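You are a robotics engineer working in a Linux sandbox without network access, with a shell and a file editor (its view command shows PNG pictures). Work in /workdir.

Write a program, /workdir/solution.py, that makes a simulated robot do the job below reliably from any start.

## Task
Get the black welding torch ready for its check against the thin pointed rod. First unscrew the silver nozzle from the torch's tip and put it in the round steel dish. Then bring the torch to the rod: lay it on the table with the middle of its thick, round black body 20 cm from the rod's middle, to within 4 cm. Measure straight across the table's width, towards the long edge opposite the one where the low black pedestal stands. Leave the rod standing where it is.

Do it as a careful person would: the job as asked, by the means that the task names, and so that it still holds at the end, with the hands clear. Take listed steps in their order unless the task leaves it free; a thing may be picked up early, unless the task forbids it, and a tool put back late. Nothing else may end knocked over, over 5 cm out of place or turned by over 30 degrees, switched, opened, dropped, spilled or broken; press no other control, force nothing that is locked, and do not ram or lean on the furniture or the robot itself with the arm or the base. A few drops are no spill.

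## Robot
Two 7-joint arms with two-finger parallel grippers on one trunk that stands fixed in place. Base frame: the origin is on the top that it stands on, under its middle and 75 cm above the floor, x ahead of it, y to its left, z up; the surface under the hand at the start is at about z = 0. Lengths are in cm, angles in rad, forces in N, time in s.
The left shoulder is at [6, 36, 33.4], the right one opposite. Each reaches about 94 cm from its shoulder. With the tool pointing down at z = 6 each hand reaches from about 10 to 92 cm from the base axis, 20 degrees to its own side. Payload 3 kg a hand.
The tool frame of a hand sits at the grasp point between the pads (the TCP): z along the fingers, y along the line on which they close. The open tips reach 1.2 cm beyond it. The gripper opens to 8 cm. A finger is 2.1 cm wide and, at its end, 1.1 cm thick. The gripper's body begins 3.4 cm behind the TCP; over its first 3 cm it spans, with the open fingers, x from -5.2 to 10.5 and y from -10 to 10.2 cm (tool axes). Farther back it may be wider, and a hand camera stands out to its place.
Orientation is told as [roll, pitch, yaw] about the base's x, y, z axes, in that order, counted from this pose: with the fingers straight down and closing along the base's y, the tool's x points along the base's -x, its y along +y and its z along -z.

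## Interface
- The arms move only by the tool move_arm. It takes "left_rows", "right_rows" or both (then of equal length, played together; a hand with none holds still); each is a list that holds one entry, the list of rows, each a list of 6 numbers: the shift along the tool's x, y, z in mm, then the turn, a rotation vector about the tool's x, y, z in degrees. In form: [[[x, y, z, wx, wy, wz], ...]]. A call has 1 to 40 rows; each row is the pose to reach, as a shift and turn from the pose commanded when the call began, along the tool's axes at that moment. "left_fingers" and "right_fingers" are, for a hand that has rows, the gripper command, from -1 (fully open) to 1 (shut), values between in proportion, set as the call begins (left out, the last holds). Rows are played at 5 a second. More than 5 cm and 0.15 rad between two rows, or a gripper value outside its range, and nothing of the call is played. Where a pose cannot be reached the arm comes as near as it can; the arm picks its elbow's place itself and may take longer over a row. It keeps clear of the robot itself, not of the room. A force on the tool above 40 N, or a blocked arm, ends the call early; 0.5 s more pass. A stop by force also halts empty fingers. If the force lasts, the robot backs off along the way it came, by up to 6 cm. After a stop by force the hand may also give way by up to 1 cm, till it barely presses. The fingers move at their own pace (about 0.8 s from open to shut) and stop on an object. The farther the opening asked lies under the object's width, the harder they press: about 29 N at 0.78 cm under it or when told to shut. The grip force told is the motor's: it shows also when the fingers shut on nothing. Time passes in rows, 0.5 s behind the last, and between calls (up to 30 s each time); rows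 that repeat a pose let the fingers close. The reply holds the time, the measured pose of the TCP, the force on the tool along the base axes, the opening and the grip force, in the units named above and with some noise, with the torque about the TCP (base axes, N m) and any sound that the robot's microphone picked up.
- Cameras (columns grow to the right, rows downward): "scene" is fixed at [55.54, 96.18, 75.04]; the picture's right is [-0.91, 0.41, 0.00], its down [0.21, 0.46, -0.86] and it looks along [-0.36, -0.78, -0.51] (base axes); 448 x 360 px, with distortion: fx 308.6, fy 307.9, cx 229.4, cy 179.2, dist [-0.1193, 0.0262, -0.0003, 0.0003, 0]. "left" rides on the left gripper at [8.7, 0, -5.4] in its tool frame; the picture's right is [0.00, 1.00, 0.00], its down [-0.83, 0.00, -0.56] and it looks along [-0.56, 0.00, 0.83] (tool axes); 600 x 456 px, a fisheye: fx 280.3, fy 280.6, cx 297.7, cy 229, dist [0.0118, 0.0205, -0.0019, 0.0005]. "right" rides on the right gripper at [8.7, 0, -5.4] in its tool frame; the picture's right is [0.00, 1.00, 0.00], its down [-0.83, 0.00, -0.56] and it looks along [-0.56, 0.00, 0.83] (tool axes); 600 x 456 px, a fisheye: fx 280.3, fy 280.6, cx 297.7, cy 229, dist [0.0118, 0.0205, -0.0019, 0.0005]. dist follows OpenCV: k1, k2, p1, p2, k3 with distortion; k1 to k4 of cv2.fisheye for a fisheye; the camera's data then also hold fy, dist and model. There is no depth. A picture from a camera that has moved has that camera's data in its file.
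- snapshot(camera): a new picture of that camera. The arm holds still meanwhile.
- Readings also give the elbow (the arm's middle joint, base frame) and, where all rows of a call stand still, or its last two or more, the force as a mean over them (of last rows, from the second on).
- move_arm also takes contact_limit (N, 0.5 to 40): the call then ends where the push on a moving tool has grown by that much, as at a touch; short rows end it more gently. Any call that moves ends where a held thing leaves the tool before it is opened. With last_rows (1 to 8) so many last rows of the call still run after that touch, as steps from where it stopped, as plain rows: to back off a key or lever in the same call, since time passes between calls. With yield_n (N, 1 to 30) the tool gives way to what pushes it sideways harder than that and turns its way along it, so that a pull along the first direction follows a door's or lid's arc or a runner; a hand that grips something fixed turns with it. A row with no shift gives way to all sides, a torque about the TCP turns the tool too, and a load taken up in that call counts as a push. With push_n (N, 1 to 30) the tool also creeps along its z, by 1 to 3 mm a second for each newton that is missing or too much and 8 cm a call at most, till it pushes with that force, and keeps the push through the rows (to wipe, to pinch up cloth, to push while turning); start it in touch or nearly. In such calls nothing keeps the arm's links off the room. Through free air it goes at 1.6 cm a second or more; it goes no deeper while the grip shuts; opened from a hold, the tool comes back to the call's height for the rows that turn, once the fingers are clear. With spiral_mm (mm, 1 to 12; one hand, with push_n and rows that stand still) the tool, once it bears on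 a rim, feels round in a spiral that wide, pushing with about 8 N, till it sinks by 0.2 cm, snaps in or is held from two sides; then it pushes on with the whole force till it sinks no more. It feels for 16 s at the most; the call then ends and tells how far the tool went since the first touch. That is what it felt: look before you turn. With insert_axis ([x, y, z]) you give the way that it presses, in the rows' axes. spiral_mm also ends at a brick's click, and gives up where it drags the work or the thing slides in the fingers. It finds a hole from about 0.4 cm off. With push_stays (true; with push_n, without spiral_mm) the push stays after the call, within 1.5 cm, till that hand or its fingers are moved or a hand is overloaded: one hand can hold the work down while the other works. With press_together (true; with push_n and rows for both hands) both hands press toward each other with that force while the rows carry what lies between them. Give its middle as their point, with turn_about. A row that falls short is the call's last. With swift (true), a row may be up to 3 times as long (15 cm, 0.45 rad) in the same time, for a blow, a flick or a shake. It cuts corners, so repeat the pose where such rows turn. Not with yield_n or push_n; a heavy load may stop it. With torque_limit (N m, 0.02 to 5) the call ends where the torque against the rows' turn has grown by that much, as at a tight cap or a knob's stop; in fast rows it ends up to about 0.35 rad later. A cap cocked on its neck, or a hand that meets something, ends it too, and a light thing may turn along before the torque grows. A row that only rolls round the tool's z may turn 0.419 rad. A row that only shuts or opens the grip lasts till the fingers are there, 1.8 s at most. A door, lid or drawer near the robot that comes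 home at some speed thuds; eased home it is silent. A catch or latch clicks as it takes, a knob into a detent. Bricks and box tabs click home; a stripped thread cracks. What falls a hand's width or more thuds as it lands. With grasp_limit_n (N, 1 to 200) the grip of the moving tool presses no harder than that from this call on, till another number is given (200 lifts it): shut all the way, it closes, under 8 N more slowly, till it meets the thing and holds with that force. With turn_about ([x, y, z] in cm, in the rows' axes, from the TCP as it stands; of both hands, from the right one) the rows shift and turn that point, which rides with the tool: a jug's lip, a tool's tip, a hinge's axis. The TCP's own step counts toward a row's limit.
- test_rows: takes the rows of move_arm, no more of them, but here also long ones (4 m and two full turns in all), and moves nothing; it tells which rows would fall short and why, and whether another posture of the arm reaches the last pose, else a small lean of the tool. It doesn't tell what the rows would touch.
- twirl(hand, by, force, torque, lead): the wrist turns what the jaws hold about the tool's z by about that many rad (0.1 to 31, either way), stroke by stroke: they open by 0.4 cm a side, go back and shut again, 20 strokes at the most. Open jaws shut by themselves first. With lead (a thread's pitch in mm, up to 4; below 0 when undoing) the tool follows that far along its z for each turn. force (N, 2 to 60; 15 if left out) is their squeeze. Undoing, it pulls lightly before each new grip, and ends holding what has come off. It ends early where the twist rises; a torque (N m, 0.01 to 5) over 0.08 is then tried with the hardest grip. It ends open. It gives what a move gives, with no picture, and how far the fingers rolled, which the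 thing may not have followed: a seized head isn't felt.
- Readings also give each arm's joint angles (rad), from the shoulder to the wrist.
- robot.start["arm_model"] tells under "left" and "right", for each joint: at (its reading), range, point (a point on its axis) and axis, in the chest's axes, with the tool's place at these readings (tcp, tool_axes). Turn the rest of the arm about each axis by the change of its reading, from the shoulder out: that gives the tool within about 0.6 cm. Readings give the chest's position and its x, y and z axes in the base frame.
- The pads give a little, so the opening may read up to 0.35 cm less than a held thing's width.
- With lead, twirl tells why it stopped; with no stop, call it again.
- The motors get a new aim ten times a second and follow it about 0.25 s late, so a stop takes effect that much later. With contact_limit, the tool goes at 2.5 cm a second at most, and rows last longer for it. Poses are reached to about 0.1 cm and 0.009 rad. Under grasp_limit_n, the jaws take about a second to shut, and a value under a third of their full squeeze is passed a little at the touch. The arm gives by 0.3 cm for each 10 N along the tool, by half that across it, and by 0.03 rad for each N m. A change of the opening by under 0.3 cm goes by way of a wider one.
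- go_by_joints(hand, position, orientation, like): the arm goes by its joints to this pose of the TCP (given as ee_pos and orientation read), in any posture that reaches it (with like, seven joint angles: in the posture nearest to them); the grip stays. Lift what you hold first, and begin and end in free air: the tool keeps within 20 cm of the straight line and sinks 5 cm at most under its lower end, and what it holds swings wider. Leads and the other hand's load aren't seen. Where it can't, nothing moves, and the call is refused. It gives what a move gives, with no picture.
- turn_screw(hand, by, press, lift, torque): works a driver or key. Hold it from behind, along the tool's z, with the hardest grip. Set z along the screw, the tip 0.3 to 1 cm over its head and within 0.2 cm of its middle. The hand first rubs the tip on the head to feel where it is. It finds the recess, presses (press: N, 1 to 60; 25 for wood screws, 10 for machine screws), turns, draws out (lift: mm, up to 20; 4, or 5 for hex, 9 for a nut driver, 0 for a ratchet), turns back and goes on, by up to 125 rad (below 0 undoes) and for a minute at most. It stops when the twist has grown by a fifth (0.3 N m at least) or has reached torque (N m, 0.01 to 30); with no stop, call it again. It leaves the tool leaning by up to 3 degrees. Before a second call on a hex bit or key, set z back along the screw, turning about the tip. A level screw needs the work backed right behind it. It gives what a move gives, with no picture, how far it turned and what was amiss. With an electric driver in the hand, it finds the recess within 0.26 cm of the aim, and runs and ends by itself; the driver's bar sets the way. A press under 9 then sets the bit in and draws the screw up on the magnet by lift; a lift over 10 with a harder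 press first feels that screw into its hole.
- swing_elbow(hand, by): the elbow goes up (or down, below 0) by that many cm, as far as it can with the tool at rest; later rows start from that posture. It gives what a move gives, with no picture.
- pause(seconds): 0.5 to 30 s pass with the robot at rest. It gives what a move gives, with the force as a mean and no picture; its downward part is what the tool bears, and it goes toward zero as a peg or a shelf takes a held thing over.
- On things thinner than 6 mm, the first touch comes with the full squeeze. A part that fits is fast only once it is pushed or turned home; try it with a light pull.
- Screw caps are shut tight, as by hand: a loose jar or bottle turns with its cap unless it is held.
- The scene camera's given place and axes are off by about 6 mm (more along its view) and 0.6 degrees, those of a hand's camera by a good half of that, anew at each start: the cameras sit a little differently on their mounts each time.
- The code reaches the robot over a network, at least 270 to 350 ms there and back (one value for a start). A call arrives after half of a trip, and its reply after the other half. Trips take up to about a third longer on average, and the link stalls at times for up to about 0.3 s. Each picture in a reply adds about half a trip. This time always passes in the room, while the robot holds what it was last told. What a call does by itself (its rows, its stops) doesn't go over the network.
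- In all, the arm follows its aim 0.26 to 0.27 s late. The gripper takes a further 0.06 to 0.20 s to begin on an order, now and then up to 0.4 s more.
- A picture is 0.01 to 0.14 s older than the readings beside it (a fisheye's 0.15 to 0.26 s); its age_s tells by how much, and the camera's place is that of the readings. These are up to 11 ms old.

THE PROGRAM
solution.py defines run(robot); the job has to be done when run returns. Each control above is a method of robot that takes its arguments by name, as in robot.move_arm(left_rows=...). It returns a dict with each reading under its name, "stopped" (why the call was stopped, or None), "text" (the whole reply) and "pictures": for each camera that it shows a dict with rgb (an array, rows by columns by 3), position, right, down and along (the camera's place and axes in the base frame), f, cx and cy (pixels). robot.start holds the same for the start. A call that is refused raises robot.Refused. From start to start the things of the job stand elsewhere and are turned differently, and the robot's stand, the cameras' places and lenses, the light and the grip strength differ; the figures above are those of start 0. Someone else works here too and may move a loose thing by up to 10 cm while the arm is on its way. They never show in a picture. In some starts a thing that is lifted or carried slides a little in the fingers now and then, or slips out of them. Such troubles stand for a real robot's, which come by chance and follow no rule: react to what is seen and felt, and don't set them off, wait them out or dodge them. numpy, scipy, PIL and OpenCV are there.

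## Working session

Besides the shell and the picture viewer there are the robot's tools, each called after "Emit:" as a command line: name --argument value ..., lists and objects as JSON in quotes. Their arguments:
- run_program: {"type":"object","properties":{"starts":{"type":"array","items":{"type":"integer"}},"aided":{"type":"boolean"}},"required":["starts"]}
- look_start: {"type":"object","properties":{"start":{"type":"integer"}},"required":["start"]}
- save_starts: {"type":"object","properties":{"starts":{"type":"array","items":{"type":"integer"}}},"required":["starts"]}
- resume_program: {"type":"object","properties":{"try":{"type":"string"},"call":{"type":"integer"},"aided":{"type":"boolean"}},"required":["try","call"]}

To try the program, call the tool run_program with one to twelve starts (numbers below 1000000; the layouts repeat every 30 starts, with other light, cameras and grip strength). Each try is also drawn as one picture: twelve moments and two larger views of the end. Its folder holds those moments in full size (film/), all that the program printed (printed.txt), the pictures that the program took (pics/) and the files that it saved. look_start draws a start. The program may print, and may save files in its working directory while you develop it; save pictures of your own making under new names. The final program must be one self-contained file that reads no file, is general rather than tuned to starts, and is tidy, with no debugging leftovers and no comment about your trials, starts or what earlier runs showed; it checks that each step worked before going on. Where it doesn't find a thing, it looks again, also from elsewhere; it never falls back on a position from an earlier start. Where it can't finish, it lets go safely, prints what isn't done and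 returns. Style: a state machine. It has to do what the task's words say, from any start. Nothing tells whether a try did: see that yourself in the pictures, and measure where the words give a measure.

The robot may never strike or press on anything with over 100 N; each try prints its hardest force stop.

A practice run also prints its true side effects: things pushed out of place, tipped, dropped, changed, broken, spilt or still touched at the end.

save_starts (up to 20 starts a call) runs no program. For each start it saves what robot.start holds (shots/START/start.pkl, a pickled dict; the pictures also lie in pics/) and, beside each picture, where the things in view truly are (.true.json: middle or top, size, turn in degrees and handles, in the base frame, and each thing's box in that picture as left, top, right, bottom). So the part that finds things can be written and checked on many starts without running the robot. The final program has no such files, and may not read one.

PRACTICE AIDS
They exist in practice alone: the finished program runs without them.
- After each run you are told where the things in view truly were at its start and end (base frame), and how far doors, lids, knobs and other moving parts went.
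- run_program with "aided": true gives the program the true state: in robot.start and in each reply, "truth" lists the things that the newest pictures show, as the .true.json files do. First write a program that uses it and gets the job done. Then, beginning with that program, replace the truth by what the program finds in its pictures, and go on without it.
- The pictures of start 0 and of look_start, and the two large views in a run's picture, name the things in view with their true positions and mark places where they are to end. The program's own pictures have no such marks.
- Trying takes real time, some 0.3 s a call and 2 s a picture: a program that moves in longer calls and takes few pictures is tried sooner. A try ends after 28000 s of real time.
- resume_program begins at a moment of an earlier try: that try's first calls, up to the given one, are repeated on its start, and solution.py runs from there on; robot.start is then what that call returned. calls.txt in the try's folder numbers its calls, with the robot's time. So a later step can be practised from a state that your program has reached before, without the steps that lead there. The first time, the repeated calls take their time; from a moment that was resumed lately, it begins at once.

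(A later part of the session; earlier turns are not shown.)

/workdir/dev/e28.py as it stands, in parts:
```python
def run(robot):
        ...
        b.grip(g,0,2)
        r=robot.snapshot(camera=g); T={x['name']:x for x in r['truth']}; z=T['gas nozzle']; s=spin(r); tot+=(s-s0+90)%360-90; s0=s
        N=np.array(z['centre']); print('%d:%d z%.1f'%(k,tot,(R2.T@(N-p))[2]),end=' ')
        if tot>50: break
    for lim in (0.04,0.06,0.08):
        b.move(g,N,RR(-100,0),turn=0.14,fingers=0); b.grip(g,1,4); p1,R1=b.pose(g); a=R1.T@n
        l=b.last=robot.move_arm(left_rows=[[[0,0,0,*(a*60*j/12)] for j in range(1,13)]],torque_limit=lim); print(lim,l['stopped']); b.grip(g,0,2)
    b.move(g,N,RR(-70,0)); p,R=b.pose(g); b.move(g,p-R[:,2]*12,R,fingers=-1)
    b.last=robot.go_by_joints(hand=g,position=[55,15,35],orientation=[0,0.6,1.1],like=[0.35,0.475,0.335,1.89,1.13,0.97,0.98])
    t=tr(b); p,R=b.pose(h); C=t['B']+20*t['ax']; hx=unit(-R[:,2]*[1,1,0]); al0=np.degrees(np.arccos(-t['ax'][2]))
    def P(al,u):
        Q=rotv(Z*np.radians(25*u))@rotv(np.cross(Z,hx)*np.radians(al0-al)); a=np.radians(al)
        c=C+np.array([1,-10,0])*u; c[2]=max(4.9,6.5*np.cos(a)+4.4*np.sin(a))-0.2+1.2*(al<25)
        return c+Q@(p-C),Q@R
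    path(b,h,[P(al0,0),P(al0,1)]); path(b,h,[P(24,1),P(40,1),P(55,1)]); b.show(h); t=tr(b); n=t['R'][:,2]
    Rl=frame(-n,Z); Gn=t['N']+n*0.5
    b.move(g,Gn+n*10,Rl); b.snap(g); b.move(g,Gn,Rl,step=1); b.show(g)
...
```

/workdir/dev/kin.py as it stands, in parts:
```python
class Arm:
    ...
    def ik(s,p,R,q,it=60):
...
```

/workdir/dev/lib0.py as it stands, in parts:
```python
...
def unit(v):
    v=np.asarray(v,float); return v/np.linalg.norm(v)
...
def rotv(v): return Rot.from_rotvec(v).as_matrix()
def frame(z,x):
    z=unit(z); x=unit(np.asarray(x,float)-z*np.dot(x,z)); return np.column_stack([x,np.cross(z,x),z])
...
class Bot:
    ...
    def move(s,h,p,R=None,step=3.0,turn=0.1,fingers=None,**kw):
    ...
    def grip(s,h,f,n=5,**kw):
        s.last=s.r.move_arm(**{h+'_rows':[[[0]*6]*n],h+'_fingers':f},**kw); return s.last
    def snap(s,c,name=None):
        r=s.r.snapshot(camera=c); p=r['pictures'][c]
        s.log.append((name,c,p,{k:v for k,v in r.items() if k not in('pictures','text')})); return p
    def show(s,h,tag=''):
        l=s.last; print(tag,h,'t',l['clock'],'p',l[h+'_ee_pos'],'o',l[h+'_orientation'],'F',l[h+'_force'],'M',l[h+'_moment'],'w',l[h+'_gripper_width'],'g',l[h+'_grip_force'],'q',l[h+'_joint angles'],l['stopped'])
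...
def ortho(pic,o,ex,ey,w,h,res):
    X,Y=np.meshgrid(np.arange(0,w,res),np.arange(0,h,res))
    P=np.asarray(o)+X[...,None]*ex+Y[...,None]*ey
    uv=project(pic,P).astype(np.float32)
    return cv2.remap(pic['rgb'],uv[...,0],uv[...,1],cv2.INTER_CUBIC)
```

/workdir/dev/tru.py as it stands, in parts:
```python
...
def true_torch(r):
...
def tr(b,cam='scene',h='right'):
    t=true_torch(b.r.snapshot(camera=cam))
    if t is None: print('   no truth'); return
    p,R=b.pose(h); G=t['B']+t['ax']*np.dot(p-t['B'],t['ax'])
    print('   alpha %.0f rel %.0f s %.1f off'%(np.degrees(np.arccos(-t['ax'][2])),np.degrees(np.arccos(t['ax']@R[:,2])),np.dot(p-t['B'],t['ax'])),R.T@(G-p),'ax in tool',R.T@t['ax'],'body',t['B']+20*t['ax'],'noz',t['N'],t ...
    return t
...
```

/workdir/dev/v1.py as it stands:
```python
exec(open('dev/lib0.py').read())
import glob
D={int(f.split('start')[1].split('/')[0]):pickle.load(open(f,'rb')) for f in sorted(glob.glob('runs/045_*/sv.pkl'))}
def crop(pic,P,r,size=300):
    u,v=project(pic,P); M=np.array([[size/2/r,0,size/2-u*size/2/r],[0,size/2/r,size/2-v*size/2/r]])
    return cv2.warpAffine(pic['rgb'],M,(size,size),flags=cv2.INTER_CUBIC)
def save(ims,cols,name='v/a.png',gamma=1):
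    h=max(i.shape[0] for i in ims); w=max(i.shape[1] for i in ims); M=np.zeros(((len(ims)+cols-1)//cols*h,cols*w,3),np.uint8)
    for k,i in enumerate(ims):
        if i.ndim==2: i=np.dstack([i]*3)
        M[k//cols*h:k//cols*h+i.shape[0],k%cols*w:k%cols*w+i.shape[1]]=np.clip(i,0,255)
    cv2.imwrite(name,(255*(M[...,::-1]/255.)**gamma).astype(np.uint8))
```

View /workdir/v/a.png

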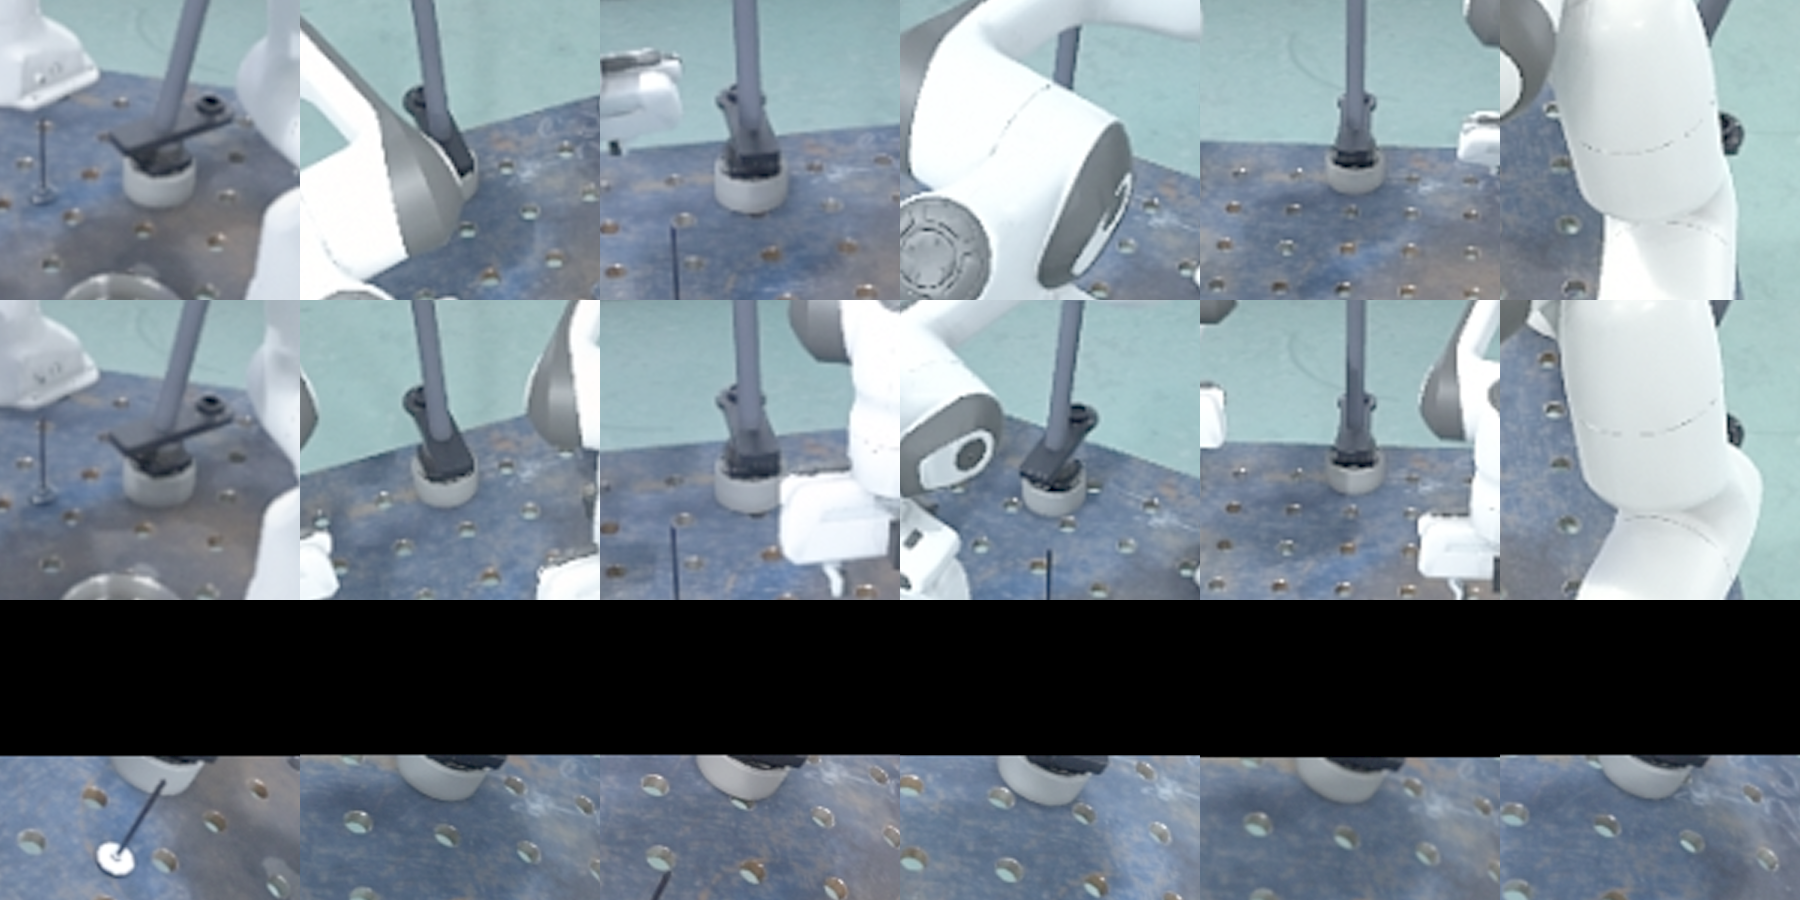

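```bash
cd /workdir; cat > dev/p1.py <<'EOF'
exec(open('dev/lib0.py').read()); exec(open('dev/kin.py').read())
S=pickle.load(open('shots/1/start.pkl','rb')); A={h:Arm(S['arm_model'][h]) for h in('left','right')}
Z=np.array([0,0,1.])
RODS=[(15.5,-5.9),(34,7.8),(33.1,-3),(30.4,-13.8),(31.5,-5.4),(30,2),(31,4),(38,3),(31,-12),(28.8,14.4),(40,-2),(38,-1),(25.8,-13.5),(32.4,22),(34,-2),(47,12),(40.2,-8.2),(32,-5),(30,-3),(41.8,6),(39,3),(39,4),(22.6,10.4),(42,9),(44,11),(47.7,5),(29,6),(35.4,-7.8),(29.8,11.4),(24.9,12.1)]
HAND=np.array([[0,y,-6.8,3.6] for y in(-7,-3.5,0,3.5,7)]+[[-2.5,0,-6.5,3],[8,0,-6,3.2],[0,3,-1,2.2],[0,-3,-1,2.2],[0,0,-14,5.5],[0,0,-21,6],[0,0,-28,6]])
def dist(sp,caps):
    out=[]
    for a,b,r in caps:
        a=np.array(a,float); d=np.array(b)-a; t=np.clip((sp[:,:3]-a)@d/(d@d),0,1); out.append((np.linalg.norm(sp[:,:3]-a-t[:,None]*d,axis=1)-sp[:,3]-r).min())
    return np.array(out)
def lay(C,e,al,rel,s=12.5):
    a=np.radians(al); u=np.sin(a)*e+np.cos(a)*Z; w=-np.cos(a)*e+np.sin(a)*Z
    E=C*[1,1,0]-e*6.4
    c=E+4.4*w+5.5*u if al<87 else C*[1,1,0]+Z*4.95-e*4.9*np.radians(100.5-al)
    G=c+(20-s)*u; be=np.radians(al-rel); R=frame(-np.cos(be)*Z-np.sin(be)*e,-e); b=np.cross(e,Z)
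    n=np.cos(.7)*u+np.sin(.7)*b
    T=[[*(c+(20-x)*u),r] for x,r in((23.5,4.4),(20,4.9),(16.5,3.6),(9,1),(6,1),(3,1),(0,1))]+[[*(c+20*u+x*n),1] for x in(3,6,9.5)]
    return G,R,np.array(T)
if __name__=='__main__':
  for i,rod in enumerate(RODS):
    rod=np.array([*rod,0.]); goal=rod-20*(unit([1,1,0]) if i==0 else np.array([1.,0,0]))
    caps=[(rod,rod+13.7*Z,2),((0,0,0),(0,0,5),4.5),((1.5,0,8),(-9,0,10),3.5),((0,0,0),(0,0,100),2)]+[c for y in(36,-36) for c in(((6,y,0),(6,y,33),7.5),((3,y,3),(-3,y,3),9.5))]
    for h in ('right','left') if i in(0,12,22,13) else ('right',):
      res=[]
      for ph in range(-180,180,15):
        e=np.array([np.cos(np.radians(ph)),np.sin(np.radians(ph)),0]); 
        P=[lay(goal,e,al,rel) for al,rel in((55,55),(75,58),(100.5,66))]
        cl=np.min([dist(np.vstack([T,np.c_[G+HAND[:,:3]@R.T,HAND[:,3]]]),caps) for G,R,T in P],0)
        if cl.min()<-2.5: continue
        q=A[h].at+np.vstack([np.zeros(7),np.random.default_rng(0).normal(size=(5,7))*[.6,.2,.6,.2,.5,.3,1.2]]); m=9
        for G,R,T in P:
            q,er,mm=A[h].ik(G,R,q,it=40); m=np.minimum(m,np.where(er<0.01,mm,-er))
        k=m.argmax(); res.append((round(min(cl.min()/10,m[k]),2),ph,round(cl.min(),1),int(cl.argmin()),round(m[k],2)))
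      res.sort(reverse=True); print(i,h[0],goal[:2],*[tuple(map(float,r[1:])) for r in res[:3]])
EOF
python dev/p1.py | sed 's/\.0,/,/g'
```

```text
0 r [  1.36 -20.04] (135, -2.4, 7, -0.66) (15, -1.4, 6, -0.76) (30, -1.3, 7, -0.8)
0 l [  1.36 -20.04] (165, 1.1, 7, 0.86) (-180, -0.2, 7, 0.88) (150, -0.6, 7, 0.81)
1 r [14.   7.8] (-60, 3.6, 3, 0.35) (-75, 2.7, 2, 0.27) (-45, 2.1, 0, 0.45)
2 r [13.1 -3. ] (60, 2.5, 3, 0.29) (45, 2.1, 0, 0.28) (75, 1.2, 3, 0.29)
3 r [ 10.4 -13.8] (60, 1.5, 2, -0.17) (75, -1.8, 2, -0.16) (45, 2.1, 0, -0.18)
4 r [11.5 -5.4] (45, 2.1, 0, 0.2) (30, 1.2, 0, 0.19) (60, 0.7, 3, 0.21)
5 r [10.  2.] (-60, 0.1, 3, 0.18) (75, -0.6, 2, 0.42) (-45, -0.9, 2, 0.26)
6 r [11.  4.] (-45, 1.2, 2, 0.32) (-60, 0.3, 3, 0.23) (75, 0.1, 2, 0.49)
7 r [18.  3.] (75, 6.9, 0, 0.49) (60, 4.8, 0, 0.49) (-60, 4.8, 0, 0.3)
8 r [ 11. -12.] (60, 2.1, 2, -0.03) (45, 2.1, 0, -0.04) (30, 1.2, 0, -0.06)
9 r [ 8.8 14.4] (-45, 2.1, 0, 0.55) (30, 1.2, 0, 0.7) (-30, 1.2, 0, 0.67)
10 r [20. -2.] (60, 4.8, 0, 0.36) (75, 6.9, 0, 0.35) (90, 6.8, 4, 0.34)
11 r [18. -1.] (75, 6.3, 3, 0.37) (60, 4.8, 0, 0.37) (90, 4.8, 4, 0.36)
12 r [  5.8 -13.5] (45, 0.3, 2, -0.21) (30, 1.2, 0, -0.24) (15, -0.8, 0, -0.27)
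12 l [  5.8 -13.5] (30, 1.2, 0, 0.62) (-165, 1.1, 7, 0.65) (-30, 1, 1, 0.66)
13 r [12.4 22. ] (-135, -1.1, 3, 0.75) (-15, -1.4, 5, 0.6) (15, -1.9, 4, 0.8)
13 l [12.4 22. ] (-15, -1.4, 5, -0.65) (15, -1.9, 4, -0.95) (-135, -1.1, 3, -0.97)
14 r [14. -2.] (60, 3.5, 2, 0.32) (75, 2.2, 3, 0.32) (45, 2.1, 0, 0.32)
15 r [27. 12.] (90, 7.5, 4, 0.79) (75, 6.9, 0, 0.78) (60, 4.8, 0, 0.78)
16 r [20.2 -8.2] (45, 2.1, 0, 0.2) (75, 6.9, 0, 0.19) (60, 4.8, 0, 0.19)
17 r [12. -5.] (45, 2.1, 0, 0.22) (60, 1.2, 3, 0.22) (30, 1.2, 0, 0.21)
18 r [10. -3.] (45, -0.2, 2, 0.26) (60, -0.4, 3, 0.27) (-75, -1, 6, 0.02)
19 r [21.8  6. ] (75, 6.9, 0, 0.53) (60, 4.8, 0, 0.53) (-60, 4.8, 0, 0.42)
20 r [19.  3.] (75, 6.9, 0, 0.49) (60, 4.8, 0, 0.5) (-60, 4.8, 0, 0.31)
21 r [19.  4.] (75, 6.9, 0, 0.52) (60, 4.8, 0, 0.53) (-60, 4.8, 0, 0.33)
22 r [ 2.6 10.4] (150, 0.1, 3, 0.56) (135, -0.7, 5, 0.58) (15, -0.8, 0, 0.64)
22 l [ 2.6 10.4] (15, -0.8, 0, -0.09) (-15, -1.6, 3, -0.03) (-30, -2.1, 3, 0.02)
23 r [22.  9.] (75, 6.9, 0, 0.63) (60, 4.8, 0, 0.63) (-60, 4.8, 0, 0.49)
24 r [24. 11.] (75, 6.9, 0, 0.72) (60, 4.8, 0, 0.72) (-60, 4.8, 0, 0.57)
25 r [27.7  5. ] (90, 8.2, 0, 0.59) (75, 6.9, 0, 0.59) (60, 4.8, 0, 0.59)
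26 r [9. 6.] (-30, 0.5, 1, 0.42) (-45, -0.3, 3, 0.34) (-15, -0.8, 0, 0.49)
27 r [15.4 -7.8] (75, 3.8, 2, 0.16) (60, 4.8, 0, 0.16) (45, 2.1, 0, 0.16)
28 r [ 9.8 11.4] (-45, 2.1, 0, 0.48) (-30, 1.2, 0, 0.59) (-60, 1, 2, 0.4)
29 r [ 4.9 12.1] (150, 0.6, 5, 0.61) (165, 0.4, 3, 0.6) (-30, 0.3, 3, 0.57)
```

```bash
cd /workdir; sed -i 's/P=\[lay(goal,e,al,rel) for al,rel in((55,55),(75,58),(100.5,66))\]/P=[lay(goal,e,100.5,56)]/; s/if i in(0,12,22,13) else/if i in(0,3,8,12,22,13) else/; s/range(-180,180,15)/range(-180,180,10)/' dev/p1.py; python dev/p1.py | sed 's/\.0,/,/g' | awk 'NR<=60' | cut -c1-100
cat > dev/e31.py <<'EOF'
def run(robot):
    b=Bot(robot); h='right'; t=true_torch(robot.start); B,ax=t['B'],t['ax']; hx=unit([ax[0],ax[1],0]); be=np.radians(41)
    Rg=frame(hx*np.sin(be)-Z*np.cos(be),hx); G=B+ax*12.5-Rg[:,2]*0.0
    b.move(h,G-Rg[:,2]*10,Rg,fingers=-0.6); b.move(h,G,Rg,step=1,contact_limit=8); b.show(h); b.grip(h,1,8); tr(b)
    for dz in (2,5):
        b.move(h,G+Z*dz,Rg,step=0.5); b.show(h); tr(b)
    for k in range(3):
        b.last=robot.pause(seconds=10); tr(b)
    b.snap('scene'); b.snap(h)
    R2=rotv(Z*-0.8)@Rg
    b.move(h,G+[-15,5,18],R2,step=2); b.show(h); tr(b)
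    b.move(h,G+[0,0,4],Rg,step=2); tr(b); b.move(h,G-Z*0.5,Rg,step=0.4,contact_limit=9); b.show(h); tr(b)
    b.grip(h,-0.5,5); b.move(h,G-Rg[:,2]*10,Rg); tr(b)
EOF
cat dev/lib0.py dev/tru.py dev/up.py dev/e31.py > solution.py
```

```text
0 r [  1.36 -20.04] (170, 1.7, 7, 0.31) (160, 1.2, 7, 0.36) (150, 0.6, 7, 0.39)
0 l [  1.36 -20.04] (170, 1.7, 7, 0.96) (160, 1.2, 7, 0.99) (150, 0.6, 7, 0.88)
1 r [14.   7.8] (60, 4.2, 2, 0.87) (-60, 4.9, 0, 0.41) (70, 3.7, 4, 0.84)
2 r [13.1 -3. ] (70, 4, 2, 0.97) (60, 3.9, 2, 0.95) (80, 3.6, 4, 0.98)
3 r [ 10.4 -13.8] (50, 2.8, 0, 0.53) (60, 1.8, 2, 0.56) (40, 1.1, 0, 0.49)
3 l [ 10.4 -13.8] (50, 2.8, 0, 0.58) (60, 1.8, 2, 0.56) (-170, 1.2, 7, 1.02)
4 r [11.5 -5.4] (70, 3.3, 1, 0.86) (60, 3.3, 1, 0.84) (50, 2.8, 0, 0.8)
5 r [10.  2.] (-60, 0.8, 1, 0.22) (-70, 0.8, 1, 0.18) (-80, 0.8, 1, 0.15)
6 r [11.  4.] (-60, 2.3, 1, 0.28) (-70, 2.3, 1, 0.24) (-50, 2.1, 1, 0.33)
7 r [18.  3.] (70, 7.3, 0, 0.94) (60, 4.9, 0, 0.95) (80, 4.4, 4, 0.93)
8 r [ 11. -12.] (50, 2.8, 0, 0.59) (60, 2.6, 2, 0.62) (40, 1.1, 0, 0.55)
8 l [ 11. -12.] (50, 2.8, 0, 0.54) (60, 2.6, 2, 0.52) (-50, 1.5, 6, 0.86)
9 r [ 8.8 14.4] (-50, 2.7, 2, 0.58) (-40, 1.1, 0, 0.62) (170, 0.6, 5, 0.92)
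10 r [20. -2.] (80, 8.4, 4, 1.03) (70, 7.3, 0, 1.03) (60, 4.9, 0, 1.04)
11 r [18. -1.] (70, 7.3, 0, 1.02) (80, 6.2, 4, 1.02) (60, 4.9, 0, 1.04)
12 r [  5.8 -13.5] (-170, 1.6, 7, 0.21) (40, 1.1, 0, 0.43) (30, 0.4, 0, 0.38)
12 l [  5.8 -13.5] (-170, 1.6, 7, 0.99) (40, 1.1, 0, 0.58) (30, 0.4, 0, 0.64)
13 r [12.4 22. ] (-150, 1.9, 5, 0.84) (-140, 1, 3, 0.76) (30, 0.4, 0, 0.65)
13 l [12.4 22. ] (-150, 1.9, 5, 0.18) (-140, 1, 3, 0.23) (30, 0.4, 0, 0.09)
14 r [14. -2.] (70, 4.6, 2, 1.01) (60, 4.2, 2, 0.99) (80, 3.6, 4, 1.02)
15 r [27. 12.] (90, 7.2, 4, 0.65) (-70, 7.3, 0, 0.65) (-80, 9.8, 0, 0.62)
16 r [20.2 -8.2] (80, 7.7, 2, 0.88) (70, 7.3, 0, 0.89) (90, 5.3, 2, 0.86)
17 r [12. -5.] (70, 3.6, 1, 0.88) (60, 3.6, 1, 0.86) (80, 2.9, 2, 0.9)
18 r [10. -3.] (80, 1, 1, 0.96) (70, 1, 1, 0.94) (60, 1, 1, 0.9)
19 r [21.8  6. ] (80, 7.3, 4, 0.84) (70, 7.3, 0, 0.84) (60, 4.9, 0, 0.85)
20 r [19.  3.] (70, 7.3, 0, 0.93) (80, 5.3, 4, 0.92) (60, 4.9, 0, 0.95)
21 r [19.  4.] (70, 7.3, 0, 0.91) (80, 5, 4, 0.9) (60, 4.9, 0, 0.92)
22 r [ 2.6 10.4] (160, 1.3, 1, 0.86) (150, 1.3, 1, 0.82) (140, 0.5, 5, 0.79)
22 l [ 2.6 10.4] (160, 1.3, 1, 0.24) (150, 1.3, 1, 0.15) (140, 0.5, 5, 0.07)
23 r [22.  9.] (70, 7.3, 0, 0.76) (80, 6.7, 4, 0.76) (-70, 7.3, 0, 0.52)
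24 r [24. 11.] (70, 7.3, 0, 0.67) (80, 6.6, 4, 0.68) (-70, 7.3, 0, 0.59)
25 r [27.7  5. ] (90, 8.6, 4, 0.84) (80, 9.8, 0, 0.82) (70, 7.3, 0, 0.81)
26 r [9. 6.] (-50, 1.4, 1, 0.36) (-60, 1.4, 1, 0.33) (-70, 1.4, 1, 0.27)
27 r [15.4 -7.8] (70, 5.9, 2, 0.83) (60, 4.9, 0, 0.82) (80, 3.5, 2, 0.84)
28 r [ 9.8 11.4] (-50, 2.8, 0, 0.51) (160, 1.8, 5, 0.92) (-60, 1.6, 2, 0.47)
29 r [ 4.9 12.1] (160, 1.2, 5, 0.86) (-40, 1.1, 0, 0.54) (30, 0.4, 0, 0.97)
```

Emit:
run_program --starts '[2]' --aided true

```text
start 2: the program ran to its end; ended at 70 s after 25 calls; force stops 0; side effects: none; picture: runs/046_start2/film.png
truly, at the start (base frame, cm): welding torch middle [51.9, -26.4, 3.9], turned -19.0 degrees; gas nozzle middle [47.4, -10.9, 1.1], turned -19.0 degrees; steel parts dish middle [49.1, 41.7, 2.1], turned 82.0 degrees; welding table top top [30.0, 10.0, 0.0], turned -90.0 degrees; contact tip middle [51.6, 41.4, 1.7], turned 172.0 degrees; contact tip middle [49.9, 41.6, 1.7], turned 177.0 degrees; contact tip middle [48.2, 41.8, 1.7], turned -178.0 degrees; contact tip middle [46.5, 42.0, 1.7], turned -173.0 degrees
truly, at the end (base frame, cm): welding torch middle [51.7, -26.4, 3.9], turned -19.0 degrees; gas nozzle middle [47.2, -10.8, 1.1], turned -19.0 degrees; steel parts dish middle [49.1, 41.7, 2.1], turned 82.0 degrees; thin pointed rod middle [33.1, -3.0, 6.9], turned -78.0 degrees; contact tip middle [51.6, 41.4, 1.7], turned 172.0 degrees; contact tip middle [49.9, 41.6, 1.7], turned 177.0 degrees; contact tip middle [48.2, 41.8, 1.7], turned -178.0 degrees; contact tip middle [46.5, 42.0, 1.7], turned -173.0 degrees
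 46.8 -11.    1. ] [ 0.31  0.95 -0.04] c0.01
 right t 15.2 p [49.13, -29.65, 5.7] o [0.009, 0.707, 1.925] F [0.3, -0.8, -13.4] M [0.59, 0.21, 0.04] w 3.63 g 20.8 q [0.14, 0.356, 0.176, 2.463, -1.278, 0.812, -0.473] None
   alpha 98 rel 57 s 12.5 off [-0.02  0.28  0.03] ax in tool [ 0.84 -0.01  0.54] body [ 51.49 -36.75   6.68] noz [ 47. -11.   4.] [0.32 0.95 0.  ] c0.00
 right t 17.8 p [49.14, -29.53, 8.61] o [0.002, 0.726, 1.923] F [-0.5, 0.5, -12.3] M [0.56, 0.27, -0.01] w 3.63 g 20.9 q [0.143, 0.272, 0.19, 2.491, -1.225, 0.841, -0.527] None
   alpha 98 rel 57 s 12.4 off [ 0.01  0.29 -0.01] ax in tool [ 0.84 -0.01  0.55] body [ 51.48 -36.63   9.74] noz [ 47.  -10.9   6.8] [0.32 0.95 0.  ] c0.00
   alpha 98 rel 57 s 12.5 off [-0.04  0.3   0.06] ax in tool [ 0.84 -0.01  0.55] body [ 51.48 -36.63   9.64] noz [ 47.  -10.9   6.7] [0.32 0.95 0.  ] c0.00
   alpha 98 rel 57 s 12.5 off [-0.04  0.3   0.06] ax in tool [ 0.84 -0.01  0.55] body [ 51.48 -36.63   9.64] noz [ 47.  -10.9   6.7] [0.32 0.95 0.  ] c0.00
   alpha 98 rel 57 s 12.5 off [-0.04  0.3   0.06] ax in tool [ 0.84 -0.01  0.55] body [ 51.48 -36.63   9.64] noz [ 47.  -10.9   6.7] [0.32 0.95 0.  ] c0.00
 right t 57.0 p [34.09, -24.63, 21.6] o [-0.018, 0.707, 1.112] F [0.1, 0.6, -12.4] M [0.63, -0.19, 0.03] w 3.63 g 21.3 q [0.264, -0.188, 0.332, 2.597, -0.304, 1.351, -0.382] None
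   alpha 98 rel 57 s 12.4 off [-0.02  0.28  0.04] ax in tool [ 0.84 -0.01  0.54] body [ 30.64 -31.34  22.58] noz [ 45.9 -10.1  20. ] [0.9  0.43 0.02] c0.00
   alpha 98 rel 57 s 12.4 off [-0.03  0.25  0.05] ax in tool [ 0.84 -0.    0.55] body [ 51.4  -36.74   8.47] noz [ 46.8 -11.    5.8] [0.32 0.95 0.  ] c0.00
STOP stopped in row 11 (right hand): the force on the tool changed by as much as was asked; the commanded pose now lies on the row's line, as far along as the tool got
short right 0.78 0.009
 right t 64.8 p [49.11, -29.52, 3.92] o [-0.01, 0.719, 1.913] F [0.2, 0.7, -12.2] M [0.57, 0.28, 0.03] w 3.63 g 20.9 q [0.168, 0.412, 0.154, 2.44, -1.328, 0.81, -0.403] stopped in row 11 (right hand): the force on the tool changed by as much as was asked; the commanded pose now lies on the row's line, as far along as the tool got
   alpha 98 rel 57 s 12.4 off [ 0.01  0.29 -0.01] ax in tool [ 0.84 -0.01  0.55] body [ 51.45 -36.65   4.99] noz [ 47.  -10.9   2.2] [0.32 0.95 0.  ] c0.01
   alpha 100 rel 59 s 7.5 off [-4.41  0.12  7.43] ax in tool [0.86 0.   0.51] body [ 51.48 -36.43   5.  ] noz [ 47.2 -10.8   1.1] [ 0.33  0.94 -0.04] c0.01
```

```bash
cd /workdir; python - <<'EOF'
exec(open('/workdir/dev/v1.py').read())
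ims=[]
for s,k in ((69,'RT'),(85,'RT'),(69,'RT2')):
    d=D[s]; t=d['torch']; pic=d[k]; ax=t['ax']; m=unit(np.cross(ax,t['B']+15*ax-pic['position']))
    im=ortho(pic,t['B']-10*ax-7.5*m,ax,m,40,15,1/40.).copy(); im=(255*(im/255.)**0.6).astype(np.uint8)
    for x in range(-10,30):
        cv2.line(im,((x+10)*40,0),((x+10)*40,600 if x%5==0 else 15),(255,0,0),1); cv2.putText(im,str(x),((x+10)*40+2,30),0,0.45,(255,255,0))
    for y in range(-7,8): cv2.line(im,(0,300+y*40),(1600,300+y*40),(255,0,0),1) if y in(-5,0,5) else [cv2.line(im,(x*200-8,300+y*40),(x*200+8,300+y*40),(255,0,0),1) for x in range(9)]
    ims.append(im[40:560] if 0 else im); print(s,k,(pic['position']-t['B'])@ax,np.linalg.norm(np.cross(pic['position']-t['B'],ax)))
save([ims[0],ims[2]],1)
print(D[69]['T']['thin pointed rod'],D[69]['T']['steel parts dish'],D[69]['tips'][0],D[69]['T']['welding torch'])
EOF
```

```text
69 RT 25.23147775176648 21.372355158571445
85 RT 25.442716389957 21.374020851002623
69 RT2 15.133992278277393 19.38360102488863
{'name': 'thin pointed rod', 'centre': [28.8, 14.4, 6.9], 'size': [4.0, 4.0, 13.7], 'yaw': -78.0, 'tilt': 0, 'foot_top_z': [0.0, 13.7]} {'name': 'steel parts dish', 'centre': [60.2, 2.4, 2.1], 'size': [15.0, 14.6, 4.2], 'yaw': -84.0, 'tilt': 0, 'foot_top_z': [0.0, 4.2]} {'name': 'contact tip', 'centre': [59.4, 2.3, 1.7], 'size': [0.8, 2.8, 0.7], 'yaw': 11.0, 'tilt': 0, 'foot_top_z': [1.4, 2.1]} {'name': 'welding torch', 'centre': [51.9, -26.4, 3.9], 'size': [21.4, 9.8, 32.8], 'yaw': -19.0, 'tilt': 92, 'foot_top_z': [-4.1, 11.8]}
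```

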